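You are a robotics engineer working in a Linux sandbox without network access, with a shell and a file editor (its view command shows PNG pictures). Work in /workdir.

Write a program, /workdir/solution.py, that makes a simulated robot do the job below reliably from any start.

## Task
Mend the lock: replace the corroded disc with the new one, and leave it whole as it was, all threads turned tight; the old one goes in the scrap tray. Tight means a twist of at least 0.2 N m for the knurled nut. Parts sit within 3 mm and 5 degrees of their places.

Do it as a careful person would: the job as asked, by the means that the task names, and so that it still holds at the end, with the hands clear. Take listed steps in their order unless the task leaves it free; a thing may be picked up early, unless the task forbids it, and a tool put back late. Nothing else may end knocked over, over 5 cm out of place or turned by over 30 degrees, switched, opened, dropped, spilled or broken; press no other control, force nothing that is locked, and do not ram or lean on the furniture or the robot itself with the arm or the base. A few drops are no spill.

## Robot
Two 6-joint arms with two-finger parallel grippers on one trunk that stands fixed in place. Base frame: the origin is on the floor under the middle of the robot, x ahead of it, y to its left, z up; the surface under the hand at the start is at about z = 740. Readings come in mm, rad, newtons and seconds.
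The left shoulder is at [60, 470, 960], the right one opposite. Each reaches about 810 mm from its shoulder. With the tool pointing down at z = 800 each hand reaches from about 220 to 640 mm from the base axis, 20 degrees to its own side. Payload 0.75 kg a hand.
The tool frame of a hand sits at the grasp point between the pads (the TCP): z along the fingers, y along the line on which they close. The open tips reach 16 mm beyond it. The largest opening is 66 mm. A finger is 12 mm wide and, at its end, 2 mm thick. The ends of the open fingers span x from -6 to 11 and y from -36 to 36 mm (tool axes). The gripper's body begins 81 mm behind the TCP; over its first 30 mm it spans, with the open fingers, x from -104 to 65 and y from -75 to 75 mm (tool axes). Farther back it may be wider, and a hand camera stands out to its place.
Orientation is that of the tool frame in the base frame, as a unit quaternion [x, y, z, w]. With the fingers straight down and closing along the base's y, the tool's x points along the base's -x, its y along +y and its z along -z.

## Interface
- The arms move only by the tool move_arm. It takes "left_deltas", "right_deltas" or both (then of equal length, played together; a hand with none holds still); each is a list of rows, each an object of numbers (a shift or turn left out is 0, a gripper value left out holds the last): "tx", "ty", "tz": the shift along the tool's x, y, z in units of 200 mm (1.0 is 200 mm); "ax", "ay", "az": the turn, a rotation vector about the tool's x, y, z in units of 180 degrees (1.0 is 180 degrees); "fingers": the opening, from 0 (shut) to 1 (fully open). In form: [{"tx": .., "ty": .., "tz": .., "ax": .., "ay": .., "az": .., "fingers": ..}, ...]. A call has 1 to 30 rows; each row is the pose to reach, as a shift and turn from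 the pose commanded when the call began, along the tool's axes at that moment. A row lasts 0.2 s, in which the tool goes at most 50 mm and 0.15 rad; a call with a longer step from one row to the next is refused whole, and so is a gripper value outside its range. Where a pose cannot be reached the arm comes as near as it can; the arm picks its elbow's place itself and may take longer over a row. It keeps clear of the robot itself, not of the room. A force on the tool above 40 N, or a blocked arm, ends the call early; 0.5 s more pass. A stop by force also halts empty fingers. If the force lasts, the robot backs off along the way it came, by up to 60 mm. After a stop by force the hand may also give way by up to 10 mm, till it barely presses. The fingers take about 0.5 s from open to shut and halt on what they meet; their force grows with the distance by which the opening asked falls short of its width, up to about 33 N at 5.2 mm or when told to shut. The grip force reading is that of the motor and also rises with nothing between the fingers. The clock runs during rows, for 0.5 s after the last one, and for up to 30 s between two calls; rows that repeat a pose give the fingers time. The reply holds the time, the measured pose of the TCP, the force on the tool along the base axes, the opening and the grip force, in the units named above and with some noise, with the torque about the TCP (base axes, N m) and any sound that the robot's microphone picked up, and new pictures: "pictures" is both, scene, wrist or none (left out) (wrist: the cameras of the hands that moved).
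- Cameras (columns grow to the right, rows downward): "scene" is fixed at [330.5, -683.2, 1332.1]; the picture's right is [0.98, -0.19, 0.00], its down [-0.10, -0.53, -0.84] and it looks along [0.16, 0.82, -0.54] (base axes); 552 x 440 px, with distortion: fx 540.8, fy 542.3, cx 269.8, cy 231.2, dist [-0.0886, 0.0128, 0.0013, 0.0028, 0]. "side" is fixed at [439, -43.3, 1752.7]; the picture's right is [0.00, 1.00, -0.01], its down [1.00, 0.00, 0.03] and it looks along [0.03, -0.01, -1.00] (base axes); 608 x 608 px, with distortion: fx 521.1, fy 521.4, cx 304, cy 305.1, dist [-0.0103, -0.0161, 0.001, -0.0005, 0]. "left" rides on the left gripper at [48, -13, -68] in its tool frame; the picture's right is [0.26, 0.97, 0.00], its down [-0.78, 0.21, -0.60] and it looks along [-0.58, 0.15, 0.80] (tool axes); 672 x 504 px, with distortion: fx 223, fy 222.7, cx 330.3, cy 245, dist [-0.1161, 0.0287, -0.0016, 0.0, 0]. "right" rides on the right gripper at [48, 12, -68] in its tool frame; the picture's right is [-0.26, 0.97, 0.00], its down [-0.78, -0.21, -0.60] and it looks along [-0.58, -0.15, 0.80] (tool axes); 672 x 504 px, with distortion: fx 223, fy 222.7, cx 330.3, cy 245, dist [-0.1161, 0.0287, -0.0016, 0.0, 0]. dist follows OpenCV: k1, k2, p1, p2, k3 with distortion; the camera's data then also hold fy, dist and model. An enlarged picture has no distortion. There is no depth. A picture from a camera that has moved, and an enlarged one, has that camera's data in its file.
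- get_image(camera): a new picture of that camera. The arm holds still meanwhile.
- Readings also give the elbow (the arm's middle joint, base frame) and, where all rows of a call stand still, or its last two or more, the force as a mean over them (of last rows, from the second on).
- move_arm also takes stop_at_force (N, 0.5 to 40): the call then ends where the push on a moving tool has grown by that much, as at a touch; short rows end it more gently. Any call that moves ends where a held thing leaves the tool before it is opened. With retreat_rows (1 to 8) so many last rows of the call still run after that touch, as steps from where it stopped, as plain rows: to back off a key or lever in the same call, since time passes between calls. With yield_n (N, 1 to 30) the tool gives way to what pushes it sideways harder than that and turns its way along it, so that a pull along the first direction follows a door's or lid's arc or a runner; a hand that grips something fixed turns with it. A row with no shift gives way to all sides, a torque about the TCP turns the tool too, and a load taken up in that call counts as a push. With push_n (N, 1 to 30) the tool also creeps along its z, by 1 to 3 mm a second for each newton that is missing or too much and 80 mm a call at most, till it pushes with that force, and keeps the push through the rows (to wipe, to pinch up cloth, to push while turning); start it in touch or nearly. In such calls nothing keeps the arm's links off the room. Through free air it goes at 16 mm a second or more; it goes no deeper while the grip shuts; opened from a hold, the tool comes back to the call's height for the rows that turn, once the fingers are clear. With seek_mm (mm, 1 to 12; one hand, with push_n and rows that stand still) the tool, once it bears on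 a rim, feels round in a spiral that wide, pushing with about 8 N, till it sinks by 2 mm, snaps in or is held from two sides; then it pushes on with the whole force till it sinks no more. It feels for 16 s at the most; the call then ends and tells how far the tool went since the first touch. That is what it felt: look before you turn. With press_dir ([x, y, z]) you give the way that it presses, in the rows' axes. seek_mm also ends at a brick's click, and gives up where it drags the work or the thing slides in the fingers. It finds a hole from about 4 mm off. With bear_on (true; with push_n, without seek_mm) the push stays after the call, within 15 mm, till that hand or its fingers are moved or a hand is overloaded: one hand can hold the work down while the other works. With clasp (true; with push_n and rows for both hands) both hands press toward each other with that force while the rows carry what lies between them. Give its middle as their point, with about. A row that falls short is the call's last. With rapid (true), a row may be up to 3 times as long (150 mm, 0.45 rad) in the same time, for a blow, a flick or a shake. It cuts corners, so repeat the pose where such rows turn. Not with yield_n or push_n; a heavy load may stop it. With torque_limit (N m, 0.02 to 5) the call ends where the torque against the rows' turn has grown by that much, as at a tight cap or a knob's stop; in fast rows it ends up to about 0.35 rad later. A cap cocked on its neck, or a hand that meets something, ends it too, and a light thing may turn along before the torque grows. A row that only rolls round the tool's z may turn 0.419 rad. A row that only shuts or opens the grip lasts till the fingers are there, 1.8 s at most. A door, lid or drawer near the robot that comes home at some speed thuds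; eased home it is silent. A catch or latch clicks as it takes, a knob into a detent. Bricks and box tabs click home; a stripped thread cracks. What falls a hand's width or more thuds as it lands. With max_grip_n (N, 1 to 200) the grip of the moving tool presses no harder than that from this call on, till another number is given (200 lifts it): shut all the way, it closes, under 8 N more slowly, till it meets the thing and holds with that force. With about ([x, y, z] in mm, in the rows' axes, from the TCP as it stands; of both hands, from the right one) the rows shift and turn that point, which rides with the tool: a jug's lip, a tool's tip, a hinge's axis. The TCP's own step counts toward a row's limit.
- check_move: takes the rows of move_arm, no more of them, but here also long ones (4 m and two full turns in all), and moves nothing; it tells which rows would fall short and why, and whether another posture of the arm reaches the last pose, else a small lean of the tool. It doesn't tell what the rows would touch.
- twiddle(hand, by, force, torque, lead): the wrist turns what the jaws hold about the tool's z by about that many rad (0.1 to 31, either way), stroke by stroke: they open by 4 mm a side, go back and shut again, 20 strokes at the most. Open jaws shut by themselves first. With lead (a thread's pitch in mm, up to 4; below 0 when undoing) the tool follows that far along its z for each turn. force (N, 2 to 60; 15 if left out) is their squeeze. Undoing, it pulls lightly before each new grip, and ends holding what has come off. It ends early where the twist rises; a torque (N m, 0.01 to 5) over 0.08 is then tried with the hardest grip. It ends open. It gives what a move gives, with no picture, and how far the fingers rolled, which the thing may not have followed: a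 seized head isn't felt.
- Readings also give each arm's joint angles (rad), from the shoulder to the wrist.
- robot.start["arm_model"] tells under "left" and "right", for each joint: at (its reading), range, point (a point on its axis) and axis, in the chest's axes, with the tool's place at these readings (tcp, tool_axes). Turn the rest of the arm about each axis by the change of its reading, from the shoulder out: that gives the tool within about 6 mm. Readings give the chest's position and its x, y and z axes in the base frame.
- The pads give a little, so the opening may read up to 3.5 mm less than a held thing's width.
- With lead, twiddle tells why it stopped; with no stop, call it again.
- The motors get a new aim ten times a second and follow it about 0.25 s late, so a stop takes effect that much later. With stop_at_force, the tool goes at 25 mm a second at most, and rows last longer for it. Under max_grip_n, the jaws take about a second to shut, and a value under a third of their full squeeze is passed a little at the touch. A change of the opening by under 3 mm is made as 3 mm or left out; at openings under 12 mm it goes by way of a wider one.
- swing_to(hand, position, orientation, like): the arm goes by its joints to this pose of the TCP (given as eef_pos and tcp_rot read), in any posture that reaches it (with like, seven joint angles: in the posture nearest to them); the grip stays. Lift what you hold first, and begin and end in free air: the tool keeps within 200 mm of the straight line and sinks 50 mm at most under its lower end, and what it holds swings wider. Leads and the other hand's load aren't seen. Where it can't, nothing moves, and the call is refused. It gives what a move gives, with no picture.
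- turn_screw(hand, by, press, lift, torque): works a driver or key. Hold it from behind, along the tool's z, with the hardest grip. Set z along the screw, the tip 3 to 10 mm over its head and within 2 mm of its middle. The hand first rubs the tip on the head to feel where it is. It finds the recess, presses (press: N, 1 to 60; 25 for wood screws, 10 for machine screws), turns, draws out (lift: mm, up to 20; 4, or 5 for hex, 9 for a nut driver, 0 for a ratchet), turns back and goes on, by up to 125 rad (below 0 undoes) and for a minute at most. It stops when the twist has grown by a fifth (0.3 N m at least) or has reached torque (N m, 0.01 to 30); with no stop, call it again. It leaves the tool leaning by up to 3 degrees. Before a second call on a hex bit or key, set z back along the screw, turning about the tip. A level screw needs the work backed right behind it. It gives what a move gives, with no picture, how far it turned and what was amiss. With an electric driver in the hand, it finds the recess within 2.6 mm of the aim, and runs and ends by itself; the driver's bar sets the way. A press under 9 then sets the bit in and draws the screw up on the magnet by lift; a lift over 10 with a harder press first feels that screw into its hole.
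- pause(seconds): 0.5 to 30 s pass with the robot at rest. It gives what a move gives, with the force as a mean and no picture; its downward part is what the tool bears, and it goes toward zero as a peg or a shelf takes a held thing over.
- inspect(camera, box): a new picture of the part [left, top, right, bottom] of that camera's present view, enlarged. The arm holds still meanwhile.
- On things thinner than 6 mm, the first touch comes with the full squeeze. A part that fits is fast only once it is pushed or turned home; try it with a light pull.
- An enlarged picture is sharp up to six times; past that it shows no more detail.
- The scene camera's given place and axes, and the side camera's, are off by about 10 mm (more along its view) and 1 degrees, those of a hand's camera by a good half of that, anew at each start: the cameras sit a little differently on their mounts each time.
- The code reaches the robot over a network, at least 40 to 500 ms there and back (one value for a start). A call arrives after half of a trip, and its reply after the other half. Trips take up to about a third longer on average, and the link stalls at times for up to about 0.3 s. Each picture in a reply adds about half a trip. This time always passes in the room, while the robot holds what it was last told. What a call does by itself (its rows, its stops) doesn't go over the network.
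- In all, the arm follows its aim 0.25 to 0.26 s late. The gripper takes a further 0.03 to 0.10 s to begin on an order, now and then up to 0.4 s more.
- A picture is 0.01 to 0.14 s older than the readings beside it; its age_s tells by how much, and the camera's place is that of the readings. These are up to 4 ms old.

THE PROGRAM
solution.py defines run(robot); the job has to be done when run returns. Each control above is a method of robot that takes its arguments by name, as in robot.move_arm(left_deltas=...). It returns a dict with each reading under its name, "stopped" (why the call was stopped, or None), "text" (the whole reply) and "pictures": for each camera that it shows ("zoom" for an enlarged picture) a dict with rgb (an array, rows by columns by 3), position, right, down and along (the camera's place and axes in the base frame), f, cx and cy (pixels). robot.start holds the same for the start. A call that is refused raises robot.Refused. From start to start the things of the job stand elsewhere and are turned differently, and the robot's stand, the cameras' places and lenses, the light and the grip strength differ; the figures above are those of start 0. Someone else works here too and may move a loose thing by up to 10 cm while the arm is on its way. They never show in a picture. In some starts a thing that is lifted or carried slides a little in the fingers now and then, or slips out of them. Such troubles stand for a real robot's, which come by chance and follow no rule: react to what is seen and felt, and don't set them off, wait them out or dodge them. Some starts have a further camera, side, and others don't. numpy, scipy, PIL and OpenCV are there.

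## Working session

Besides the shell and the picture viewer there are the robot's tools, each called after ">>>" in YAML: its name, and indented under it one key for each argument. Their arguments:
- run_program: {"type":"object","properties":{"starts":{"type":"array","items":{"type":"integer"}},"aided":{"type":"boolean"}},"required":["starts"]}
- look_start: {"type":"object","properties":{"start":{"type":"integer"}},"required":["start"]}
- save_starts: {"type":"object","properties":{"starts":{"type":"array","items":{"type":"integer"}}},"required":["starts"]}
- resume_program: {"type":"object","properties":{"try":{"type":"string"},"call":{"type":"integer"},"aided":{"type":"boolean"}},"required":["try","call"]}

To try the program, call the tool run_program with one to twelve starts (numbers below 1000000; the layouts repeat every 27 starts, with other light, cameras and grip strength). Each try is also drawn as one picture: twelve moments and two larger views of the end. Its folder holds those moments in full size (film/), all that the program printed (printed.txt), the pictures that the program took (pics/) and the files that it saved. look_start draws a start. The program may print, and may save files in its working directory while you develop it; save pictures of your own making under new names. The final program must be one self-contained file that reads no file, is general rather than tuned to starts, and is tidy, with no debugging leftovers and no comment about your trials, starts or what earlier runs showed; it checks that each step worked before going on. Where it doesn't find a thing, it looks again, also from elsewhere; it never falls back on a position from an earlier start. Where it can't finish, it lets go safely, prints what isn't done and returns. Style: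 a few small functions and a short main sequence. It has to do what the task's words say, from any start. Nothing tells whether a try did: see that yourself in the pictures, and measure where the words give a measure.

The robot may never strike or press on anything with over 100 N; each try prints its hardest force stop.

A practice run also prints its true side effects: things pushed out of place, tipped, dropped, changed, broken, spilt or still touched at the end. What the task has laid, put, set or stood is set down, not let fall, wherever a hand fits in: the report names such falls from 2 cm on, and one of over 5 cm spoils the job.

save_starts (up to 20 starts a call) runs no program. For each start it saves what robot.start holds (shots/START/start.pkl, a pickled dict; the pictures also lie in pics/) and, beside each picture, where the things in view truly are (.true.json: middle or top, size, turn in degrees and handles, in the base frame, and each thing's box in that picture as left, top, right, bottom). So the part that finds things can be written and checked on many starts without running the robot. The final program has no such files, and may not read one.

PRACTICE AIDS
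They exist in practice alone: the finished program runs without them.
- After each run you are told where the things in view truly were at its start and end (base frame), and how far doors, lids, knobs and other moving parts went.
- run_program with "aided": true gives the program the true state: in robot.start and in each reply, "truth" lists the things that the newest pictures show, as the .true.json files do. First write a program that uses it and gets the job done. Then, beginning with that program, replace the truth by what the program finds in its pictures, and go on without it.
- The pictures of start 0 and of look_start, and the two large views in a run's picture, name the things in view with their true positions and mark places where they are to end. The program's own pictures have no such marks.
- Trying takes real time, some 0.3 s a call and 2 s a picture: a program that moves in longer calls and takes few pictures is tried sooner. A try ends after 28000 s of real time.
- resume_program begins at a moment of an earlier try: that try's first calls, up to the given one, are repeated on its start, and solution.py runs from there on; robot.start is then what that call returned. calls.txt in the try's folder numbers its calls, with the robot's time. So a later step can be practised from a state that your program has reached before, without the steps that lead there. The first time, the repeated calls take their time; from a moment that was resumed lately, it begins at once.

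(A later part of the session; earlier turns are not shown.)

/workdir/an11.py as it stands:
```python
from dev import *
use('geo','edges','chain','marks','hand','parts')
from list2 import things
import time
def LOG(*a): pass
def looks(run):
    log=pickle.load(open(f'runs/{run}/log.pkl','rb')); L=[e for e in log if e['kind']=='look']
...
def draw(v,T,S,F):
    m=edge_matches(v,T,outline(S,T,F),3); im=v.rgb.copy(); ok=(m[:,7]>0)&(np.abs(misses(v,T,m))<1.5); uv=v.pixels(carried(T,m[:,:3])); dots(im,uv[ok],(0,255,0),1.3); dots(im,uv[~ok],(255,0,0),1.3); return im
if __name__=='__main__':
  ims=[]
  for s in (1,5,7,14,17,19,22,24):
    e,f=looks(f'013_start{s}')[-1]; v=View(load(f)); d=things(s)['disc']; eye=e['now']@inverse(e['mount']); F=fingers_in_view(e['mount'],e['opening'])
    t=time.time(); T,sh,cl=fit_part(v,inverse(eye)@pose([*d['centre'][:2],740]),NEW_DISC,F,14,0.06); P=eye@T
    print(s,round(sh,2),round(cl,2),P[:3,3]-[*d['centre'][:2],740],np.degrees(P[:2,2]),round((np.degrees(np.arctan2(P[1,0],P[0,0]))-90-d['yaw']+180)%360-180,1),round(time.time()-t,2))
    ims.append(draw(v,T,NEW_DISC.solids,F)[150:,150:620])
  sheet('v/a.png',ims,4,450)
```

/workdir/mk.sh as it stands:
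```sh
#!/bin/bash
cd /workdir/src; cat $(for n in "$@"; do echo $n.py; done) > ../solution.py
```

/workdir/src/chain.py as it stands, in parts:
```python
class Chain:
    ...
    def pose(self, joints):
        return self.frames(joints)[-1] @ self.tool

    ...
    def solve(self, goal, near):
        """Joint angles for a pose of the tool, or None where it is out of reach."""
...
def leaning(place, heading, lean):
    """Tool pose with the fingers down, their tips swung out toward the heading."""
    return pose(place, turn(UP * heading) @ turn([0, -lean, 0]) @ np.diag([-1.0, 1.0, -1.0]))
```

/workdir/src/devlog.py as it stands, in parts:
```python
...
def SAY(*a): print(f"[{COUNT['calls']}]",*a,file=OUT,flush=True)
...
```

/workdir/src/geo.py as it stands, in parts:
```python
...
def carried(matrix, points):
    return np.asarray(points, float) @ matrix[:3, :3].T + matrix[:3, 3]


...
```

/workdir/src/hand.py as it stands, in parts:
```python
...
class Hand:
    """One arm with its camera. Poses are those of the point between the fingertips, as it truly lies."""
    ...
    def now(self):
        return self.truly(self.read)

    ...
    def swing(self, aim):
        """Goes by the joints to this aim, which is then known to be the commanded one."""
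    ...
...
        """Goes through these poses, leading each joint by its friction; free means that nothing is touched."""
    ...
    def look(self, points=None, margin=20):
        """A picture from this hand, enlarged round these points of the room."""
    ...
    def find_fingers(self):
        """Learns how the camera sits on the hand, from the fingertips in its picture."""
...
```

```bash
cd /workdir; cat src/hand.py; cat src/devlog.py; cat src/e10.py
```

```text
TIPS = pose((3.6, 0, 16))
ROW_KEYS = ("tx", "ty", "tz", "ax", "ay", "az")
FULL_OPENING = 66.0


class Trouble(Exception):
    """A step did not work."""


def between(start, end, share):
    step = gap(start, end) * share
    return pose(start[:3, 3] + step[:3], turn(step[3:]) @ start[:3, :3])


def raised(place, height):
    return pose(UP * height) @ place


class Hand:
    """One arm with its camera. Poses are those of the point between the fingertips, as it truly lies."""

    def __init__(self, robot, side):
        start = robot.start
        self.robot, self.side = robot, side
        self.chain = Chain(start["arm_model"][side], pose(start["chest position"], np.array(start["chest axes"]).T))
        self.chain.tool = self.chain.tool @ TIPS
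        self.note(start)
        self.aim = self.joints.copy()
        # How far a joint's aim has to lead it, backward and forward, to get it over its friction.
        self.lead = np.array([[-3, -41, -4, -7, -12, -7], [3, 5, 9, 6, 2, 6]]) / 1000
        self.given_mount = inverse(View(start["pictures"][side]).read) @ self.read
        self.mount = self.given_mount.copy()
        self.error = np.zeros(6)

    def note(self, reply):
        self.read = pose(reply[self.side + "_eef_pos"],
                         Rotation.from_quat(reply[self.side + "_tcp_rot"]).as_matrix()) @ TIPS
        coarse = np.array(reply[self.side + "_joint angles"])[Chain.MOVING]
        fine = self.chain.solve(self.read, coarse)
        self.joints = coarse if fine is None or np.abs(fine - coarse).max() > 0.05 else fine
        self.opening = reply[self.side + "_grip_width"]
        self.force = np.array(reply[self.side + "_force"])
        self.torque = np.array(reply[self.side + "_torque"])

    def swivel(self, place):
        """The turn about the vertical from straight ahead to where the arm points."""
        out = place[:3, 3] - 216 * place[:3, 2] - self.chain.points[0]
        return turn(UP * np.arctan2(out[1], out[0]))

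    def truly(self, read):
        shift, twist = self.error.reshape(2, 3) @ self.swivel(read).T
        return pose(read[:3, 3] + shift, turn(twist) @ read[:3, :3])

    def as_read(self, true):
        read = true
        for _ in range(3):
            shift, twist = self.error.reshape(2, 3) @ self.swivel(read).T
            read = pose(true[:3, 3] - shift, turn(-twist) @ true[:3, :3])
        return read

    def correct(self, true):
        self.error = (gap(self.read, true).reshape(2, 3) @ self.swivel(self.read)).ravel()

    @property
    def now(self):
        return self.truly(self.read)

    @property
    def eye(self):
        return self.now @ inverse(self.mount)

    def heading(self, point):
        out = np.asarray(point)[:2] - self.chain.points[0, :2]
        return np.arctan2(out[1], out[0])

    def send(self, aims, opening=None, **options):
        """Plays these joint aims, one a row. Returns why the robot stopped early, or None."""
        back = TIPS @ inverse(self.chain.pose(self.aim))
        rows = []
        for aim in aims:
            step = gap(np.eye(4), back @ self.chain.pose(aim) @ inverse(TIPS))
            rows.append(dict(zip(ROW_KEYS, (step / ([200] * 3 + [np.pi] * 3)).tolist())))
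            if opening is not None:
                rows[-1]["fingers"] = min(1.0, opening / FULL_OPENING)
        reply = self.robot.move_arm(**{self.side + "_deltas": rows}, **options)
        self.note(reply)
        self.aim = self.joints.copy() if reply["stopped"] else np.array(aims[-1])
        LOG(self, 'send', reply)  # DEV
        return reply["stopped"]

    def swing(self, aim):
        """Goes by the joints to this aim, which is then known to be the commanded one."""
        tool = self.chain.pose(aim) @ inverse(TIPS)
        reply = self.robot.swing_to(hand=self.side, position=tool[:3, 3].tolist(), like=np.insert(aim, 2, 0).tolist(),
                                    orientation=Rotation.from_matrix(tool[:3, :3]).as_quat().tolist())
        self.note(reply)
        self.aim = self.joints.copy() if reply["stopped"] else aim
        LOG(self, 'send', reply)  # DEV

    def sync(self):
        self.swing(self.aim)

    def course(self, goals, pace, spin):
        """Joint angles, one set a row, along straight lines through these poses."""
        course, start = [self.joints], self.now
        for goal in goals:
            step = gap(start, goal)
            rows = int(np.ceil(1.3 * max(np.linalg.norm(step[:3]) / pace, np.linalg.norm(step[3:]) / spin, 0.5)))
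            for share in np.arange(1, rows + 1) / rows:
                eased = share - 0.6 * np.sin(2 * np.pi * share) / (2 * np.pi) if rows > 2 else share
                joints = self.chain.solve(self.as_read(between(start, goal, eased)), course[-1])
                if joints is None or joints[2] < 0.3:
                    raise Trouble(f"the {self.side} arm does not reach {goal[:3, 3].round()}")
                course.append(joints)
            start = goal
        return np.array(course)

    def move(self, *goals, pace=25.0, spin=0.09, opening=None, free=True, **options):
        """Goes through these poses, leading each joint by its friction; free means that nothing is touched."""
        course = self.course(goals, pace, spin)
        lead, aims = np.clip(self.aim - self.joints, *self.lead), []
        for before, joints in zip(course, course[1:]):
            wanted = np.clip(lead + (joints - before) * 500 * np.diff(self.lead, axis=0)[0], *self.lead)
            if np.abs(wanted - lead)[1] > 0.02 or not aims:
                aims.append(before + lead + 0.75 * (wanted - lead))
            lead = wanted
            aims.append(joints + lead)
        for first in range(0, len(aims), 30):
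            stopped = self.send(aims[first:first + 30], opening, **options)
            if stopped:
                return stopped
        if free:
            late = np.clip(course[-1] - self.joints, -0.012, 0.012)
            far = np.abs(course[-1] - course[0]) > 0.1
            for bound, other in (self.lead, self.lead[::-1]):
                pushed = late * (lead == bound)
                bound += 0.6 * pushed
                other += 0.3 * pushed * far
            self.lead[1] = np.maximum(self.lead[1], self.lead[0] + 0.002)
        return None

    def settle(self, goal, within=1.0, tries=5):
        """Corrects till the fingertips are this near the goal sideways, and about as near in height."""
        for _ in range(tries):
            off = gap(self.now, goal)
            if np.linalg.norm(off * [1, 1, 0.5, 50, 50, 50]) < within:
                break
            self.move(goal, pace=10)

    def grip(self, opening, **options):
        self.send([self.aim] * 3, opening, **options)

    def look(self, points=None, margin=20):
        """A picture from this hand, enlarged round these points of the room."""
        if points is None:
            reply = self.robot.get_image(camera=self.side)
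            view = View(reply["pictures"][self.side])
        else:
            whole = View(self.robot.start["pictures"][self.side])
            spots = np.clip(whole.pixels(carried(inverse(self.eye), points)), 0, whole.size)
            low, high = spots.min(0) - margin, spots.max(0) + margin
            half = whole.size * np.clip(((high - low) / whole.size).max(), 1 / 6, 0.62) / 2
            middle = np.clip((low + high) / 2, half, whole.size - half)
            reply = self.robot.inspect(camera=self.side, box=[int(v) for v in (*middle - half, *middle + half)])
            view = View(reply["pictures"]["zoom"])
        LOG(self, 'look', view)  # DEV
        return view

    def fingers(self):
        return fingers_in_view(self.mount, self.opening)

    def find_fingers(self):
        """Learns how the camera sits on the hand, from the fingertips in its picture."""
        edges = finger_edges(self.opening)
        view = self.look(carried(self.now, edges[:, :3]), 40)
        start, _ = best_shift(view, self.given_mount, edges, lattice((17, 14, 20), 1.5), 4)
        mount, share = fit(view, start, lambda seen, reach: edge_matches(view, seen, edges, reach),
                           [10] * 3 + [0.005] * 3, (8, 5, 3, 2))
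        if share > 0.8:
            self.mount = mount
        DRAW(view, mount, edge_matches(view, mount, edges, 2), f'fingers {share:.2f} {inverse(mount)[:3,3]}')  # DEV
        return share > 0.8
import pickle
np.set_printoptions(precision=2, suppress=True, linewidth=170)
RECORD=[]; COUNT={'calls':0,'draw':0}; VERBOSE=[False]
class Counting:
    def __init__(s,robot): s.r=robot; s.start=robot.start; s.Refused=robot.Refused; s.last=None
    def __getattr__(s,name):
        def call(**kw):
            COUNT['calls']+=1; s.last=getattr(s.r,name)(**kw); return s.last
        return call
def LOG(h,kind,x):
    e=dict(call=COUNT['calls'],kind=kind,side=h.side,aim=h.aim.copy(),joints=h.joints.copy(),read=h.read.copy(),now=h.now,lead=h.lead.copy(),mount=h.mount.copy(),opening=h.opening,force=h.force,torque=h.torque)
    if kind=='send':
        e['time']=x['time']; e['truth']=x.get('truth'); e['text']=x['text']
        if VERBOSE[0] or x['stopped']: print(f" [{COUNT['calls']}] {h.side[0]} t{x['time']} p",h.now[:3,3],'lead',np.round((h.aim-h.joints)*1e3),'F',h.force,'T',h.torque,'w',h.opening,x[h.side+'_grip_force'],x['stopped'] or '',file=OUT,flush=True)
    elif kind!='look': e['x']=x
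    RECORD.append(e)
OUT=open('dev.txt','w')
def SAY(*a): print(f"[{COUNT['calls']}]",*a,file=OUT,flush=True)
def DRAW(view,seen,m,label):
    im=view.rgb.copy(); 
    if len(m):
        ok=(m[:,7]>0)&(np.abs(misses(view,seen,m))<1.5)
        for p,o in zip(view.pixels(carried(seen,m[:,:3])),ok): cv2.circle(im,(int(p[0]*16),int(p[1]*16)),14,(0,255,0) if o else (255,0,0),-1,cv2.LINE_AA,4)
    cv2.putText(im,label,(5,im.shape[0]-8),0,0.5,(255,0,255),2); COUNT['draw']+=1
    cv2.imwrite(f"d{COUNT['calls']:04d}_{COUNT['draw']:03d}.jpg",im[:,:,::-1])
def DUMP(): pickle.dump(RECORD,open('log.pkl','wb'))
def RESTORE(robot,run,call,start):
    robot.start=pickle.load(open(f'/workdir/shots/{start}/start.pkl','rb')); COUNT['calls']=call
    hands=[Hand(robot,s) for s in ('left','right')]
    log=pickle.load(open(f'/workdir/runs/{run}/log.pkl','rb')); RECORD.extend(e for e in log if e['call']<=call)
    for h in hands:
        e=[e for e in RECORD if e['side']==h.side][-1]
        for k in ('aim','joints','read','lead','mount','opening'): setattr(h,k,e[k])
        h.correct(e['now'])
    return hands
def TRUE(robot,name,near=None):
    t=[t for t in (robot.last.get('truth') or []) if name in t['name'] and 'centre' in t]
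    if near is not None: t=sorted(t,key=lambda t:np.linalg.norm(np.array(t['centre'])-near))[:1]
    return [(t['name'],t['centre'],t['yaw'],t['tilt'],t['foot_top_z']) for t in t]
def run(robot):
    robot=Counting(robot)
    try: main(robot)
    finally: DUMP()
lock=pose([467,22.5,740])
def open_lock(discs):
    S=[WOOD,PLATE,FENCE]
    for y,k in zip(SPINDLES,discs): S+=shifted(PIN,(0,y,0))+(shifted(k.solids[:3],(0,y,33)) if k else [])
    return S
def sight(h,S,y,coarse=False,held=None,numerals=False):
    v=h.look(carried(lock,[(a,y+b,z) for a in(-45,45) for b in(-60,60) for z in (30,68)]).tolist()+carried(h.now,[(a,b,-8) for a in (-18,18) for b in (-18,18)]).tolist(),0); F=h.fingers()+([(held.solids,h.mount@h.load)] if held else []); T=inverse(h.eye)@lock
    if coarse: T,m=best_shift(v,T,outline(S,T,F),lattice([12,12,9],1.5),4)
    def match(T,r): return np.vstack([edge_matches(v,T,outline(S,T,F),r)]+([numeral_matches(v,T,50,[(S[2:],T)]+F,1.5*r)] if numerals else []))
    T,sh=fit(v,T,match,[10]*3+[.06]*3 if coarse else [3]*3+[.015]*3,[14,10,6,4,3] if coarse else [10,6,4,3],(0,y,60))
    old=h.now; h.correct(lock@inverse(T)@h.mount); d=gap(old,h.now); SAY('sight',round(sh,2),d[:3],np.degrees(d[3:]),'at',carried(inverse(lock),h.now[:3,3]))
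    DRAW(v,T,match(T,3),f'{sh:.2f}')
def inhand(h,kind,reach=4):
    v=h.look(carried(h.now@h.load,[(a,b,z) for a in (-15,15) for b in (-15,15) for z in (0,15)]),10)
    T,sh,cl=fit_part(v,h.mount@h.load,kind,h.fingers(),reach,0.04); new=inverse(h.mount)@T; d=gap(h.now@h.load,h.now@new); h.load=new
    P=inverse(lock)@h.now@new; SAY('inhand',round(sh,2),round(cl,2),d[:3],np.degrees(d[3:]),'part',P[:3,3],np.degrees(gap(np.eye(4),P)[3:]),TRUE(h.robot,kind.name,(h.now@new)[:3,3]))
    DRAW(v,T,edge_matches(v,T,outline(kind.solids,T,h.fingers()),3),f'{sh:.2f}')
def where(h,seat): d=gap(seat,h.now@h.load); return np.r_[d[:3],np.degrees(d[3:])]
def fit_cover(h,v,T,coarse,lee):
    S=COVER.solids; F=h.fingers()
    if coarse: T,m=best_shift(v,T,outline(S,T,F),lattice(coarse,1.5),4)
    def match(T,r): return np.vstack([edge_matches(v,T,outline(S,T,F),r),numeral_matches(v,T,18,F,1.5*r)])
    T,sh=fit(v,T,match,lee,[14,10,6,4,3],(0,0,10)); DRAW(v,T,match(T,3),f'{sh:.2f}'); return T,sh
def seek(h,push=8,mm=4):
    h.send([h.aim]*3,push_n=push,seek_mm=mm,press_dir=(h.now[:3,:3].T@-UP).tolist())
    if not h.robot.last['stopped']:
        SAY('NOT STOPPED',h.robot.last['text'][-330:-110]); h.aim=h.joints.copy(); h.move(raised(h.now,50),pace=8,free=False); h.sync()
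def locate(h,kind,P,reach=10):
    v=h.look(carried(P,[(a,b,z) for a in (-15-reach,15+reach) for b in (-15-reach,15+reach) for z in (0,15)]),0)
    T,sh,cl=fit_part(v,inverse(h.eye)@P,kind,h.fingers(),reach,0.03); Q=h.eye@T
    SAY('locate',round(sh,2),round(cl,2),Q[:3,3],np.degrees(gap(np.eye(4),Q)[3:]),TRUE(h.robot,kind.name,Q[:3,3])); DRAW(v,T,edge_matches(v,T,outline(kind.solids,T,h.fingers()),3),f'{sh:.2f}')
    return upright(Q[:3,3],np.arctan2(Q[1,0],Q[0,0]))
def about(point,angle): return pose(point)@upright((0,0,0),angle)@pose(-np.asarray(point))
```

```bash
cd /workdir; for f in e11 e12 e13 e14; do echo "#### $f"; cat src/$f.py; done; cat dev.py dv.sh mm.py an17.py list2.py
```

```text
#### e11
def main(robot):
    L,R=RESTORE(robot,'012_start0',280,0); h=L
    S=open_lock([GOOD_DISC,OLD_DISC,GOOD_DISC]); seat=lock@pose((0,26,33)); grasp=leaning((0,0,2.5),np.radians(-28),0.2); G=seat@grasp
    h.move(raised(G,50),opening=38); sight(h,S,26,True); h.move(raised(G,25)); sight(h,S,26); VERBOSE[0]=True
    h.move(G,pace=8); sight(h,S,26); h.grip(0); h.load=inverse(h.now)@seat; h.load[1,3]=0; inhand(h,OLD_DISC)
    h.move(raised(h.now,50),pace=6,free=False); S=open_lock([GOOD_DISC,None,GOOD_DISC])
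    for off,mode in (((0,0),'plain'),((1.5,0),'plain'),((0,-2.5),'plain'),((2.5,0),'seek'),((-2,2),'seek'),((0,0),'plain')):
        SAY('-----',off,mode); inhand(h,OLD_DISC); sight(h,S,26,held=OLD_DISC)
        G=pose((*off,0))@seat@inverse(h.load)
        h.move(raised(G,31),pace=8); SAY('above',where(h,seat)); sight(h,S,26,held=OLD_DISC); SAY('above',where(h,seat))
        if mode=='plain':
            h.move(raised(G,20),pace=3,free=False); SAY('down',where(h,seat),TRUE(robot,'corroded'))
            if where(h,seat)[2]<23: h.move(raised(G,-2),pace=5,free=False); SAY('home',where(h,seat),TRUE(robot,'corroded'))
        else:
            down=(h.now[:3,:3].T@-UP).tolist()
            h.send([h.aim]*3,push_n=8,seek_mm=4,press_dir=down); SAY(robot.last['text'][:420]); SAY('seek',where(h,seat),TRUE(robot,'corroded')); h.aim=h.joints.copy()
            h.send([h.aim]*3); SAY('still',where(h,seat))
        a=raised(h.now@h.load,0); a[2,3]=seat[2,3]+50; h.move(a@inverse(h.load),pace=8,free=False); SAY('up',where(h,seat),'asked',gap(seat,a)[:3])
#### e12
def main(robot):
    L,R=RESTORE(robot,'015_start0',329,0); h=L
    h.grip(38); h.move(raised(h.now,60),pace=10); h.move(leaning((300,330,900),0,0))
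    h=R; P=pose((361,-68,740)); grasp=leaning((0,0,4),np.pi/2,0.35); h.sync(); S=open_lock([GOOD_DISC,OLD_DISC,GOOD_DISC]); seat=lock@pose((0,0,32))
    h.move(raised(seat@grasp,70),opening=66); h.move(raised(seat@grasp,30)); sight(h,S,0,True); h.move(raised(seat@grasp,15)); sight(h,S,0); h.move(raised(seat@grasp,70))
    h.move(raised(P@grasp,110),opening=66)
    for z,c in ((60,(12,12,6)),(25,None)):
        h.move(raised(P@grasp,z)); v=h.look(carried(P,[(a,b,18) for a in (-35,35) for b in (-70,60)]),0); T,sh=fit_cover(h,v,inverse(h.eye)@P,c,[8]*3+[.04]*3); Q=h.eye@T
        SAY('cover',sh,Q[:3,3],np.degrees(gap(np.eye(4),Q)[3:]),TRUE(robot,'cover')); P=upright(Q[:3,3],np.arctan2(Q[1,0],Q[0,0]))
    VERBOSE[0]=True
    h.move(P@grasp,pace=8); h.grip(0); h.load=inverse(h.now)@P; seat=lock@pose((0,0,32)); S=open_lock([GOOD_DISC,OLD_DISC,GOOD_DISC])
    def inh():
        v=h.look(carried(h.now@h.load,[(a,b,18) for a in (-30,30) for b in (-45,50)]),0); T,sh=fit_cover(h,v,h.mount@h.load,None,[3]*3+[.04]*3); new=inverse(h.mount)@T; d=gap(h.now@h.load,h.now@new); h.load=new
        SAY('inhand',sh,d[:3],np.degrees(d[3:]),where(h,seat),TRUE(robot,'cover'))
    inh(); h.move(raised(h.now,85),pace=12,free=False); inh()
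    for off in ((0,0,0),(2,-2,0),(0,1,1.2)):
        h.move(raised(seat@inverse(h.load),45)); inh()
        G=seat@upright((off[0],off[1],0),np.radians(off[2]))@inverse(h.load)
        h.move(raised(G,17),pace=6); SAY('above',where(h,seat),TRUE(robot,'cover'))
        seek(h); SAY('seek',where(h,seat),TRUE(robot,'cover')); inh()
        if off[2]==0: h.move(raised(h.now,45),pace=6,free=False)
    h.grip(66); h.move(raised(h.now,50),pace=8); SAY(TRUE(robot,'cover')); S=[WOOD,Solid(block(26.75,104.1,29,49.5),DULL,3)]; sight(h,S,0,numerals=True)
    P=pose((392,-237,740)); grasp=leaning((0,0,5),h.heading((467,-52)),0.2)
    h.move(raised(P@grasp,110),opening=42); h.move(raised(P@grasp,35)); P=locate(h,NUT,P); P=pose(P[:3,3]); h.move(P@grasp,pace=8); h.grip(0); h.load=inverse(h.now)@P; h.move(raised(h.now,100),pace=12); inhand(h,NUT)
    seat=lock@pose((0,STUD,50)); h.move(raised(seat@inverse(h.load),50)); h.move(raised(seat@inverse(h.load),32)); sight(h,S,-50,True,held=NUT,numerals=True); inhand(h,NUT)
    h.move(raised(seat@inverse(h.load),13),pace=6); SAY('above',where(h,seat)); seek(h); SAY('seek',where(h,seat),TRUE(robot,'nut')); inhand(h,NUT)
#### e13
def main(robot):
    L,R=RESTORE(robot,'017_start0',352,0); h=R; seat=lock@pose((0,0,32)); h.load=inverse(h.now)@pose((0.81,-0.63,17.14))@seat; VERBOSE[0]=True
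    h.move(raised(seat@inverse(h.load),-3),pace=4,free=False); SAY(where(h,seat),TRUE(robot,'cover'))
    h.grip(66); h.move(raised(h.now,40),pace=8); SAY(TRUE(robot,'cover')); h.move(raised(h.now,40)); S=[WOOD,Solid(block(26.75,104.1,29,49.5),DULL,3)]; VERBOSE[0]=False
    P=pose((392,-237,740)); grasp=leaning((0,0,6),h.heading((467,-52)),0.15)
    h.move(raised(P@grasp,110),opening=42); h.move(raised(P@grasp,35)); P=locate(h,NUT,P); P=pose(P[:3,3]); h.move(P@grasp,pace=8); h.grip(0); h.load=inverse(h.now)@P; h.move(raised(h.now,100),pace=12); inhand(h,NUT)
    seat=lock@pose((0,STUD,50)); A=1.2; p=seat[:3,3]; s1=about(p,A)@seat
    h.move(raised(s1@inverse(h.load),50)); h.move(raised(s1@inverse(h.load),32)); sight(h,S,-50,True,held=NUT,numerals=True); inhand(h,NUT); VERBOSE[0]=True
    h.move(raised(s1@inverse(h.load),14),pace=6); SAY('above',where(h,s1)); h.move(raised(s1@inverse(h.load),2),pace=3,free=False); SAY('down',where(h,s1),TRUE(robot,'nut'))
    sight(h,S,-50,held=NUT,numerals=True); inhand(h,NUT); SAY(where(h,s1)); z=where(h,s1)[2]
    if z>8: return
    G=seat@grasp
    h.move(raised(about(p,-A)@s1@inverse(h.load),z-4),free=False); SAY(TRUE(robot,'nut'),where(h,seat))
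    for k in range(19):
        VERBOSE[0]=False; z=max(0,z-2*A/2/np.pi)
        h.grip(42); h.move(raised(about(p,A)@G,z),spin=0.2,rapid=True); d=gap(raised(about(p,A)@G,z),h.now); h.grip(0,max_grip_n=8)
        h.move(raised(about(p,-A)@G,z-1),spin=0.2,rapid=True,free=False); SAY('stroke',k,d[:3],TRUE(robot,'nut')[0][1:4],'lead6',round((h.aim-h.joints)[5]*1e3),'T',h.torque,'w',h.opening,robot.last['right_grip_force'],'F',h.force)
    h.grip(42); h.move(raised(about(p,0.5)@G,0),spin=0.2,rapid=True); h.grip(0,max_grip_n=200); a=h.now
    for k in range(1,22):
        h.send([h.aim+[0,0,0,0,0,0.04]]*2); SAY(k,TRUE(robot,'nut')[0][1:4],'lead6',round((h.aim-h.joints)[5]*1e3),'T',h.torque,np.degrees(gap(a,h.now)[5]).round(1),[l for l in robot.last['text'].split('\n') if 'sound' in l or 'heard' in l])
#### e14
def main(robot):
    L,R=RESTORE(robot,'018_start0',472,0); h=R
    h.grip(42); h.move(raised(h.now,60),pace=10); h.move(leaning((300,-330,900),0,0)); h=L; h.sync()
    S=[WOOD,Solid(block(26.75,104.1,29,49.5),DULL,3)]+shifted(NUT.solids,(0,STUD,50))
    for k,(y,P) in enumerate(zip(SPINDLES,((375,188,740),(375,127,740),(374,68,740)))):
        P=pose(P); seat=lock@pose((0,y,51)); grasp=leaning((0,0,4),h.heading(seat[:3,3]),(0.1,0.15,0.28)[k]); VERBOSE[0]=False
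        h.move(raised(P@grasp,110),opening=40); h.move(raised(P@grasp,35)); P=locate(h,KNOB,P); h.move(P@grasp,pace=8); h.grip(0); h.load=inverse(h.now)@P; h.move(raised(h.now,100),pace=12); inhand(h,KNOB)
        h.move(raised(seat@inverse(h.load),50)); h.move(raised(seat@inverse(h.load),30)); sight(h,S,y,True,held=KNOB,numerals=True); inhand(h,KNOB); VERBOSE[0]=True
        h.move(raised(seat@inverse(h.load),13),pace=6); SAY('above',where(h,seat)); h.move(raised(seat@inverse(h.load),1),pace=3,free=False); SAY('down',where(h,seat),TRUE(robot,'knob',seat[:3,3]))
        sight(h,S,y,held=KNOB,numerals=True); inhand(h,KNOB); SAY(where(h,seat))
        dq=np.linalg.solve(h.chain.slopes(h.joints)[0],[0,0,-1,0,0,0]); a=h.aim.copy()
        if k<2:
            if k==1: J=h.chain.slopes(h.joints)[0]; dq=J.T@[0,0,-1,0,0,0]/np.array([100,100,100,15,15,10])/1000*0.8; SAY(dq*1e3)
            for i in range(14):
                h.send([h.aim+dq*4]); SAY(where(h,seat),TRUE(robot,'knob',seat[:3,3])[0][1:4],robot.last['text'].split('chest axes')[-1].split('\n')[1:])
                if h.force[2]>28: break
            h.send([a]*2)
        else:
            h.send([h.aim]*12,push_n=25,press_dir=(h.now[:3,:3].T@-UP).tolist()); SAY(where(h,seat),TRUE(robot,'knob',seat[:3,3])[0][1:4],robot.last['text'][-420:]); h.aim=h.joints.copy()
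        inhand(h,KNOB); h.grip(40); h.move(raised(h.now,40),pace=8,free=False); SAY(TRUE(robot,'knob',seat[:3,3])); S=S+shifted(KNOB.solids,(0,y,51)); h.move(raised(h.now,30))
import json,pickle,sys,glob
import numpy as np,cv2
np.set_printoptions(precision=2, suppress=True, linewidth=170)
def load(f):
    d=json.load(open(f[:-4]+'.json')); d['rgb']=cv2.imread(f)[:,:,::-1].copy(); return d
def use(*names):
    g=sys._getframe(1).f_globals
    for n in names: exec(compile(open(f'/workdir/src/{n}.py').read(),n,'exec'),g)
def dots(im,uv,c,r=1):
    for p in np.asarray(uv).reshape(-1,2):
        if np.isfinite(p).all() and np.abs(p).max()<5000: cv2.circle(im,(int(p[0]*16),int(p[1]*16)),int(r*16),c,-1,cv2.LINE_AA,4)
def sheet(fn,ims,n=3,w=560,labels=None):
    out=[]
    for k,im in enumerate(ims):
        h=int(w*0.76); s=min(w/im.shape[1],h/im.shape[0]); im=cv2.resize(im,None,fx=s,fy=s,interpolation=cv2.INTER_AREA if s<1 else cv2.INTER_CUBIC)
        c=np.zeros((h,w,3),np.uint8); c[:im.shape[0],:im.shape[1]]=im[:h,:w]
        if labels: cv2.putText(c,str(labels[k]),(5,18),0,0.55,(255,0,255),2)
        out.append(c)
    while len(out)%n: out.append(np.zeros_like(out[0]))
    cv2.imwrite(fn,np.vstack([np.hstack(out[i:i+n]) for i in range(0,len(out),n)])[:,:,::-1])
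#!/bin/bash
cut -c1-${2:-260} runs/$1/dev.txt | sed 's/corroded disc/cd/g; s/lock cover/cv/g; s/knurled nut/nut/g; s/lock knob/kn/g; s/  */ /g; s/\.0\b//g; s/; the commanded pose is now the measured one/;M/; s/stopped in row/row/'
from dev import *
fs=sys.argv[4:]
sheet(sys.argv[1],[cv2.imread(f)[:,:,::-1] for f in fs],int(sys.argv[2]),int(sys.argv[3]),[f.split('/')[-1][:-4] for f in fs])
from an11 import *
st=pickle.load(open('shots/0/start.pkl','rb'))
class R: start=st
H={s:Hand(R,s) for s in('left','right')}
x,y=np.meshgrid(np.arange(150,750,3.),np.arange(-500,550,3.),indexing='ij'); P=np.stack([x,y,x*0+740],-1).reshape(-1,3)
ims=[]
def cover(side,p,hd,ln):
    h=H[side]; v=View(st['pictures'][side]); G=leaning(p,hd,ln); eye=G@inverse(h.mount); q=carried(inverse(eye),P); uv=v.pixels(q)
    ok=v.shows(uv,10)&~hidden(q,fingers_in_view(h.mount,66))&(uv[:,1]<0.7*504)&(q[:,2]>20)
    w=np.linalg.norm(G[:3,3]-216*G[:3,2]-h.chain.points[1]); j=h.chain.solve(G,h.joints)
    im=np.repeat((ok.reshape(x.shape)*200+30).astype(np.uint8)[...,None],3,2)
    for (a,b,c,d,col) in ((426,-102,508,197,(255,0,0)),(249,-296,615,194,(0,160,0)),(300,180,610,420,(0,0,255))): cv2.rectangle(im,((b+500)//3,(a-150)//3),((d+500)//3,(c-150)//3),col,1)
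    ims.append(im[::-1,::-1]); print(side,p,hd,ln,round(w),None if j is None else j.round(2))
for a in (((420,60,1040),0,0.15),((400,60,1040),0,0.3),((330,200,1040),0,0.0),((400,240,1040),0,0.2),((430,130,1040),-0.3,0.2),((440,0,1020),-0.5,0.15)): cover('left',*a)
sheet('v/a.png',ims,3,500)
import json,numpy as np
def things(s):
    T={}
    for c in ('side','scene','left','right'):
        try:
            for t in json.load(open(f'/workdir/shots/{s}/pics/000_{c}.true.json'))['things']: T.setdefault(t['name'],t)
        except FileNotFoundError: pass
    return T
if __name__=='__main__':
  for s in range(27):
    T=things(s); d=np.array(T['disc']['centre']); lk=np.array(T['lock cover']['centre']); x=''
    if 'leaflet' in T:
        lf=T['leaflet']; a=np.radians(lf['yaw']); u=np.array([np.cos(a),np.sin(a)]); n=np.array([-u[1],u[0]])
        rel=d[:2]-lf['centre'][:2]; rl=lk[:2]-lf['centre'][:2]
        x=('leaf',lf['centre'][:2],lf['yaw'],'disc along',round(rel@u),'front',round(-rel@n-96),'lock front',round(-rl@n-96))
    print(s,d[:2],'yaw',T['disc']['yaw'],'L',round(np.hypot(d[0]-60,d[1]-470)),'R',round(np.hypot(d[0]-60,d[1]+470)),'lock y',lk[1],*x,'tray',T['scrap tray']['centre'][:2],T['scrap tray']['yaw'],[k for k in T if k not in('disc','leaflet','lock cover','scrap tray','scrap','lock knob','knurled nut')])
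```

View /workdir/start0/pics/000_scene.png

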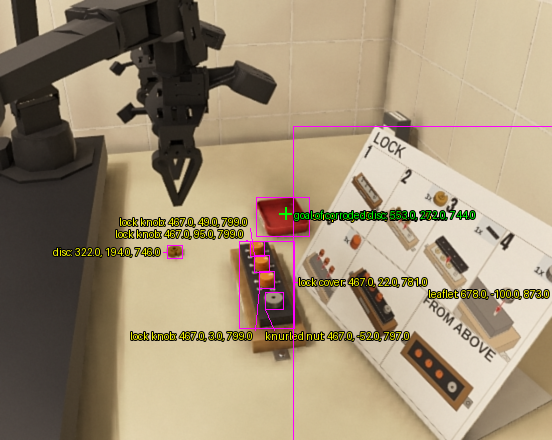

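View /workdir/start0/pics/000_right.png

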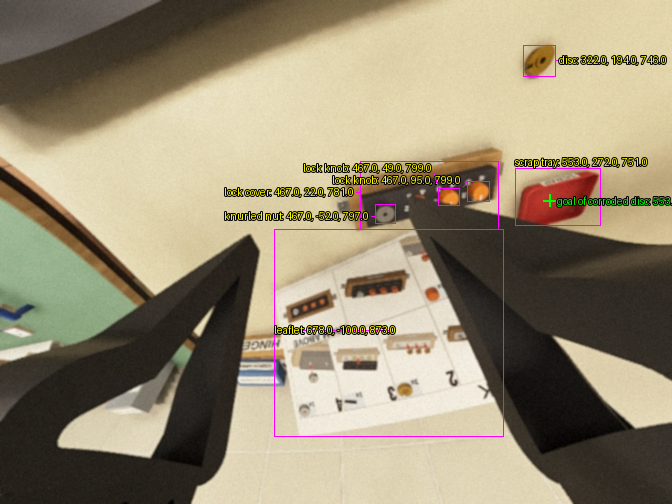

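```bash
cd /workdir; python3 - <<'E'
import re
s=open('src/hand.py').read()
s=s.replace("np.array([[-3, -41, -4, -7, -12, -7], [3, 5, 9, 6, 2, 6]]) / 1000","np.array([[-3, -52, -13, -5, -10, -6], [3, -8, 7, 5, 4, 6]]) / 1000")
open('src/hand.py','w').write(s)
E
cat > src/e15.py <<'E'
def main(robot):
    hands=[Hand(robot,s) for s in ('left','right')]
    for h,s in zip(hands,(1,-1)):
        h.swing(h.chain.solve(leaning((290,s*390,880),0,0),h.joints)+h.lead.mean(0)); SAY(h.side,h.find_fingers())
    for h,s in zip(hands,(1,-1)):
        for p,hd,ln in (((330,s*210,1030),-s*0.3,0.0),((430,s*130,1030),-s*0.3,0.2)):
            h.move(leaning(p,hd,ln),pace=35); h.look(); h.look(carried(pose((467,45,740)),[(a,b,40) for a in (-60,60) for b in (-180,180)]),0)
            SAY(h.side,h.now[:3,3],(h.aim-h.joints)*1e3)
        h.move(leaning((290,s*390,880),0,0),pace=35)
E
./mk.sh geo edges marks parts chain hand devlog e10 e15; cat an11.py
```

```text
from dev import *
use('geo','edges','chain','marks','hand','parts')
from list2 import things
import time
def LOG(*a): pass
def looks(run):
    log=pickle.load(open(f'runs/{run}/log.pkl','rb')); L=[e for e in log if e['kind']=='look']
    fs=[f for f in sorted(glob.glob(f'runs/{run}/pics/*.png')) if '/000_' not in f]; return list(zip(L[-len(fs):],fs))
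def draw(v,T,S,F):
    m=edge_matches(v,T,outline(S,T,F),3); im=v.rgb.copy(); ok=(m[:,7]>0)&(np.abs(misses(v,T,m))<1.5); uv=v.pixels(carried(T,m[:,:3])); dots(im,uv[ok],(0,255,0),1.3); dots(im,uv[~ok],(255,0,0),1.3); return im
if __name__=='__main__':
  ims=[]
  for s in (1,5,7,14,17,19,22,24):
    e,f=looks(f'013_start{s}')[-1]; v=View(load(f)); d=things(s)['disc']; eye=e['now']@inverse(e['mount']); F=fingers_in_view(e['mount'],e['opening'])
    t=time.time(); T,sh,cl=fit_part(v,inverse(eye)@pose([*d['centre'][:2],740]),NEW_DISC,F,14,0.06); P=eye@T
    print(s,round(sh,2),round(cl,2),P[:3,3]-[*d['centre'][:2],740],np.degrees(P[:2,2]),round((np.degrees(np.arctan2(P[1,0],P[0,0]))-90-d['yaw']+180)%360-180,1),round(time.time()-t,2))
    ims.append(draw(v,T,NEW_DISC.solids,F)[150:,150:620])
  sheet('v/a.png',ims,4,450)
```

>>> run_program:
  starts: [100,101,102,103,104,105,106,107,108,109,110,111]
  aided: true

```text
start 100: the program ran to its end; ended at 23 s after 18 calls; force stops 0; side effects: none; picture: runs/020_start100/film.png
truly, at the start (base frame, mm): disc middle [615.0, -213.0, 746.0], turned 58.0 degrees; lock cover middle [467.0, 22.0, 781.0], turned -90.0 degrees; knurled nut middle [467.0, -52.0, 797.0], turned -90.0 degrees; lock knob middle [467.0, 95.0, 799.0], turned -90.0 degrees; lock knob middle [467.0, 49.0, 799.0], turned -90.0 degrees; lock knob middle [467.0, 3.0, 799.0], turned -90.0 degrees; scrap top [437.0, 287.0, 744.0], turned -96.0 degrees; scrap tray middle [437.0, 287.0, 751.0], turned -96.0 degrees; leaflet middle [731.0, 135.0, 873.0], turned -87.0 degrees
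truly, at the end (base frame, mm): disc middle [615.0, -213.0, 746.0], turned 58.0 degrees; lock cover middle [467.0, 22.0, 781.0], turned -90.0 degrees; knurled nut middle [467.0, -52.0, 797.0], turned -90.0 degrees; lock knob middle [467.0, 95.0, 799.0], turned -90.0 degrees; lock knob middle [467.0, 49.0, 799.0], turned -90.0 degrees; lock knob middle [467.0, 3.0, 799.0], turned -90.0 degrees; scrap top [437.0, 287.0, 744.0], turned -96.0 degrees; scrap tray middle [437.0, 287.0, 751.0], turned -96.0 degrees

start 101: the program ran to its end; ended at 29 s after 18 calls; force stops 0; side effects: none; picture: runs/020_start101/film.png
truly, at the start (base frame, mm): disc middle [544.0, -136.0, 746.0], turned 34.0 degrees; lock cover middle [467.0, 22.0, 781.0], turned -90.0 degrees; knurled nut middle [467.0, -52.0, 797.0], turned -90.0 degrees; lock knob middle [467.0, 95.0, 799.0], turned -90.0 degrees; lock knob middle [467.0, 49.0, 799.0], turned -90.0 degrees; lock knob middle [467.0, 3.0, 799.0], turned -90.0 degrees; scrap top [491.0, 315.0, 744.0], turned -91.0 degrees; scrap tray middle [491.0, 315.0, 751.0], turned -91.0 degrees
truly, at the end (base frame, mm): disc middle [544.0, -136.0, 746.0], turned 34.0 degrees; lock cover middle [467.0, 22.0, 781.0], turned -90.0 degrees; knurled nut middle [467.0, -52.0, 797.0], turned -90.0 degrees; lock knob middle [467.0, 95.0, 799.0], turned -90.0 degrees; lock knob middle [467.0, 49.0, 799.0], turned -90.0 degrees; lock knob middle [467.0, 3.0, 799.0], turned -90.0 degrees; scrap top [491.0, 315.0, 744.0], turned -91.0 degrees; scrap tray middle [491.0, 315.0, 751.0], turned -91.0 degrees

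start 102: the program ran to its end; ended at 24 s after 18 calls; force stops 0; side effects: none; picture: runs/020_start102/film.png
truly, at the start (base frame, mm): disc middle [517.0, -165.0, 746.0], turned 51.0 degrees; lock cover middle [467.0, 22.0, 781.0], turned -90.0 degrees; knurled nut middle [467.0, -52.0, 797.0], turned -90.0 degrees; lock knob middle [467.0, 95.0, 799.0], turned -90.0 degrees; lock knob middle [467.0, 49.0, 799.0], turned -90.0 degrees; lock knob middle [467.0, 3.0, 799.0], turned -90.0 degrees; scrap top [454.0, 255.0, 744.0], turned -89.0 degrees; scrap tray middle [454.0, 255.0, 751.0], turned -89.0 degrees
truly, at the end (base frame, mm): disc middle [517.0, -165.0, 746.0], turned 51.0 degrees; lock cover middle [467.0, 22.0, 781.0], turned -90.0 degrees; knurled nut middle [467.0, -52.0, 797.0], turned -90.0 degrees; lock knob middle [467.0, 95.0, 799.0], turned -90.0 degrees; lock knob middle [467.0, 49.0, 799.0], turned -90.0 degrees; lock knob middle [467.0, 3.0, 799.0], turned -90.0 degrees; scrap top [454.0, 255.0, 744.0], turned -89.0 degrees; scrap tray middle [454.0, 255.0, 751.0], turned -89.0 degrees

start 103: the program ran to its end; ended at 22 s after 18 calls; force stops 0; side effects: none; picture: runs/020_start103/film.png
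truly, at the start (base frame, mm): disc middle [249.0, 56.0, 746.0], turned -113.0 degrees; lock cover middle [467.0, 22.0, 781.0], turned -90.0 degrees; knurled nut middle [467.0, -52.0, 797.0], turned -90.0 degrees; lock knob middle [467.0, 95.0, 799.0], turned -90.0 degrees; lock knob middle [467.0, 49.0, 799.0], turned -90.0 degrees; lock knob middle [467.0, 3.0, 799.0], turned -90.0 degrees; scrap top [434.0, 269.0, 744.0], turned -104.0 degrees; scrap tray middle [434.0, 269.0, 751.0], turned -104.0 degrees
truly, at the end (base frame, mm): disc middle [249.0, 56.0, 746.0], turned -113.0 degrees; lock cover middle [467.0, 22.0, 781.0], turned -90.0 degrees; knurled nut middle [467.0, -52.0, 797.0], turned -90.0 degrees; lock knob middle [467.0, 95.0, 799.0], turned -90.0 degrees; lock knob middle [467.0, 49.0, 799.0], turned -90.0 degrees; lock knob middle [467.0, 3.0, 799.0], turned -90.0 degrees; scrap top [434.0, 269.0, 744.0], turned -104.0 degrees; scrap tray middle [434.0, 269.0, 751.0], turned -104.0 degrees

start 104: the program ran to its end; ended at 30 s after 18 calls; force stops 0; side effects: none; picture: runs/020_start104/film.png
truly, at the start (base frame, mm): disc middle [348.0, 11.0, 746.0], turned -144.0 degrees; lock cover middle [467.0, 72.0, 781.0], turned -90.0 degrees; knurled nut middle [467.0, -2.0, 797.0], turned -90.0 degrees; lock knob middle [467.0, 144.0, 799.0], turned -90.0 degrees; lock knob middle [467.0, 98.0, 799.0], turned -90.0 degrees; lock knob middle [467.0, 53.0, 799.0], turned -90.0 degrees; scrap top [444.0, 331.0, 744.0], turned -96.0 degrees; scrap tray middle [444.0, 331.0, 751.0], turned -96.0 degrees
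truly, at the end (base frame, mm): disc middle [348.0, 11.0, 746.0], turned -144.0 degrees; lock cover middle [467.0, 72.0, 781.0], turned -90.0 degrees; knurled nut middle [467.0, -2.0, 797.0], turned -90.0 degrees; lock knob middle [467.0, 144.0, 799.0], turned -90.0 degrees; lock knob middle [467.0, 98.0, 799.0], turned -90.0 degrees; lock knob middle [467.0, 53.0, 799.0], turned -90.0 degrees; scrap top [444.0, 331.0, 744.0], turned -96.0 degrees; scrap tray middle [444.0, 331.0, 751.0], turned -96.0 degrees

start 105: the program ran to its end; ended at 30 s after 18 calls; force stops 0; side effects: none; picture: runs/020_start105/film.png
truly, at the start (base frame, mm): disc middle [549.0, -296.0, 746.0], turned 173.0 degrees; lock cover middle [467.0, 22.0, 781.0], turned -90.0 degrees; knurled nut middle [467.0, -52.0, 797.0], turned -90.0 degrees; lock knob middle [467.0, 95.0, 799.0], turned -90.0 degrees; lock knob middle [467.0, 49.0, 799.0], turned -90.0 degrees; lock knob middle [467.0, 3.0, 799.0], turned -90.0 degrees; scrap top [372.0, 247.0, 744.0], turned -88.0 degrees; scrap tray middle [372.0, 247.0, 751.0], turned -88.0 degrees
truly, at the end (base frame, mm): disc middle [549.0, -296.0, 746.0], turned 173.0 degrees; lock cover middle [467.0, 22.0, 781.0], turned -90.0 degrees; knurled nut middle [467.0, -52.0, 797.0], turned -90.0 degrees; lock knob middle [467.0, 95.0, 799.0], turned -90.0 degrees; lock knob middle [467.0, 49.0, 799.0], turned -90.0 degrees; lock knob middle [467.0, 3.0, 799.0], turned -90.0 degrees; scrap top [372.0, 247.0, 744.0], turned -88.0 degrees; scrap tray middle [372.0, 247.0, 751.0], turned -88.0 degrees

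start 106: the program ran to its end; ended at 22 s after 18 calls; force stops 0; side effects: none; picture: runs/020_start106/film.png
truly, at the start (base frame, mm): disc middle [434.0, -165.0, 746.0], turned -76.0 degrees; lock cover middle [467.0, 22.0, 781.0], turned -90.0 degrees; knurled nut middle [467.0, -52.0, 797.0], turned -90.0 degrees; lock knob middle [467.0, 95.0, 799.0], turned -90.0 degrees; lock knob middle [467.0, 49.0, 799.0], turned -90.0 degrees; lock knob middle [467.0, 3.0, 799.0], turned -90.0 degrees; scrap top [445.0, 341.0, 744.0], turned -53.0 degrees; scrap tray middle [445.0, 341.0, 751.0], turned -53.0 degrees
truly, at the end (base frame, mm): disc middle [434.0, -165.0, 746.0], turned -76.0 degrees; lock cover middle [467.0, 22.0, 781.0], turned -90.0 degrees; knurled nut middle [467.0, -52.0, 797.0], turned -90.0 degrees; lock knob middle [467.0, 95.0, 799.0], turned -90.0 degrees; lock knob middle [467.0, 49.0, 799.0], turned -90.0 degrees; lock knob middle [467.0, 3.0, 799.0], turned -90.0 degrees; scrap top [445.0, 341.0, 744.0], turned -53.0 degrees; scrap tray middle [445.0, 341.0, 751.0], turned -53.0 degrees

start 107: the program ran to its end; ended at 29 s after 18 calls; force stops 0; side effects: none; picture: runs/020_start107/film.png
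truly, at the start (base frame, mm): disc middle [394.0, -158.0, 746.0], turned -168.0 degrees; lock cover middle [467.0, 22.0, 781.0], turned -90.0 degrees; knurled nut middle [467.0, -52.0, 797.0], turned -90.0 degrees; lock knob middle [467.0, 95.0, 799.0], turned -90.0 degrees; lock knob middle [467.0, 49.0, 799.0], turned -90.0 degrees; lock knob middle [467.0, 3.0, 799.0], turned -90.0 degrees; scrap top [359.0, 263.0, 744.0], turned -102.0 degrees; scrap tray middle [359.0, 263.0, 751.0], turned -102.0 degrees
truly, at the end (base frame, mm): disc middle [394.0, -158.0, 746.0], turned -168.0 degrees; lock cover middle [467.0, 22.0, 781.0], turned -90.0 degrees; knurled nut middle [467.0, -52.0, 797.0], turned -90.0 degrees; lock knob middle [467.0, 95.0, 799.0], turned -90.0 degrees; lock knob middle [467.0, 49.0, 799.0], turned -90.0 degrees; lock knob middle [467.0, 3.0, 799.0], turned -90.0 degrees; scrap top [359.0, 263.0, 744.0], turned -102.0 degrees; scrap tray middle [359.0, 263.0, 751.0], turned -102.0 degrees

start 108: the program ran to its end; ended at 30 s after 18 calls; force stops 0; side effects: none; picture: runs/020_start108/film.png
truly, at the start (base frame, mm): disc middle [322.0, 194.0, 746.0], turned -169.0 degrees; lock cover middle [467.0, 23.0, 781.0], turned -90.0 degrees; knurled nut middle [467.0, -51.0, 797.0], turned -90.0 degrees; lock knob middle [467.0, 95.0, 799.0], turned -90.0 degrees; lock knob middle [467.0, 49.0, 799.0], turned -90.0 degrees; lock knob middle [467.0, 3.0, 799.0], turned -90.0 degrees; scrap top [553.0, 273.0, 744.0], turned -88.0 degrees; leaflet middle [678.0, -100.0, 873.0], turned -75.0 degrees; scrap tray middle [553.0, 273.0, 751.0], turned -88.0 degrees
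truly, at the end (base frame, mm): disc middle [322.0, 194.0, 746.0], turned -169.0 degrees; lock cover middle [467.0, 23.0, 781.0], turned -90.0 degrees; knurled nut middle [467.0, -51.0, 797.0], turned -90.0 degrees; lock knob middle [467.0, 95.0, 799.0], turned -90.0 degrees; lock knob middle [467.0, 49.0, 799.0], turned -90.0 degrees; lock knob middle [467.0, 3.0, 799.0], turned -90.0 degrees; scrap top [553.0, 273.0, 744.0], turned -88.0 degrees; scrap tray middle [553.0, 273.0, 751.0], turned -88.0 degrees

start 109: the program ran to its end; ended at 21 s after 18 calls; force stops 0; side effects: none; picture: runs/020_start109/film.png
truly, at the start (base frame, mm): disc middle [277.0, -110.0, 746.0], turned -108.0 degrees; lock cover middle [467.0, 72.0, 781.0], turned -90.0 degrees; knurled nut middle [467.0, -2.0, 797.0], turned -90.0 degrees; lock knob middle [467.0, 144.0, 799.0], turned -90.0 degrees; lock knob middle [467.0, 98.0, 799.0], turned -90.0 degrees; lock knob middle [467.0, 53.0, 799.0], turned -90.0 degrees; scrap top [411.0, 363.0, 744.0], turned -109.0 degrees; scrap tray middle [411.0, 363.0, 751.0], turned -109.0 degrees
truly, at the end (base frame, mm): disc middle [277.0, -110.0, 746.0], turned -108.0 degrees; lock cover middle [467.0, 72.0, 781.0], turned -90.0 degrees; knurled nut middle [467.0, -2.0, 797.0], turned -90.0 degrees; lock knob middle [467.0, 144.0, 799.0], turned -90.0 degrees; lock knob middle [467.0, 98.0, 799.0], turned -90.0 degrees; lock knob middle [467.0, 53.0, 799.0], turned -90.0 degrees; scrap top [411.0, 363.0, 744.0], turned -109.0 degrees; scrap tray middle [411.0, 363.0, 751.0], turned -109.0 degrees

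start 110: the program ran to its end; ended at 21 s after 18 calls; force stops 0; side effects: none; picture: runs/020_start110/film.png
truly, at the start (base frame, mm): disc middle [517.0, -255.0, 746.0], turned 178.0 degrees; lock cover middle [467.0, 22.0, 781.0], turned -90.0 degrees; knurled nut middle [467.0, -52.0, 797.0], turned -90.0 degrees; lock knob middle [467.0, 95.0, 799.0], turned -90.0 degrees; lock knob middle [467.0, 49.0, 799.0], turned -90.0 degrees; lock knob middle [467.0, 3.0, 799.0], turned -90.0 degrees; scrap top [388.0, 233.0, 744.0], turned -61.0 degrees; scrap tray middle [388.0, 233.0, 751.0], turned -61.0 degrees
truly, at the end (base frame, mm): disc middle [517.0, -255.0, 746.0], turned 178.0 degrees; lock cover middle [467.0, 22.0, 781.0], turned -90.0 degrees; knurled nut middle [467.0, -52.0, 797.0], turned -90.0 degrees; lock knob middle [467.0, 95.0, 799.0], turned -90.0 degrees; lock knob middle [467.0, 49.0, 799.0], turned -90.0 degrees; lock knob middle [467.0, 3.0, 799.0], turned -90.0 degrees; scrap top [388.0, 233.0, 744.0], turned -61.0 degrees; scrap tray middle [388.0, 233.0, 751.0], turned -61.0 degrees

start 111: the program ran to its end; ended at 21 s after 18 calls; force stops 0; side effects: none; picture: runs/020_start111/film.png
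truly, at the start (base frame, mm): disc middle [401.0, -229.0, 746.0], turned 157.0 degrees; lock cover middle [467.0, 23.0, 781.0], turned -90.0 degrees; knurled nut middle [467.0, -51.0, 797.0], turned -90.0 degrees; lock knob middle [467.0, 95.0, 799.0], turned -90.0 degrees; lock knob middle [467.0, 49.0, 799.0], turned -90.0 degrees; lock knob middle [467.0, 3.0, 799.0], turned -90.0 degrees; scrap top [512.0, 274.0, 744.0], turned -52.0 degrees; scrap tray middle [512.0, 274.0, 751.0], turned -52.0 degrees
truly, at the end (base frame, mm): disc middle [401.0, -229.0, 746.0], turned 157.0 degrees; lock cover middle [467.0, 23.0, 781.0], turned -90.0 degrees; knurled nut middle [467.0, -51.0, 797.0], turned -90.0 degrees; lock knob middle [467.0, 95.0, 799.0], turned -90.0 degrees; lock knob middle [467.0, 49.0, 799.0], turned -90.0 degrees; lock knob middle [467.0, 3.0, 799.0], turned -90.0 degrees; scrap top [512.0, 274.0, 744.0], turned -52.0 degrees; scrap tray middle [512.0, 274.0, 751.0], turned -52.0 degrees
```

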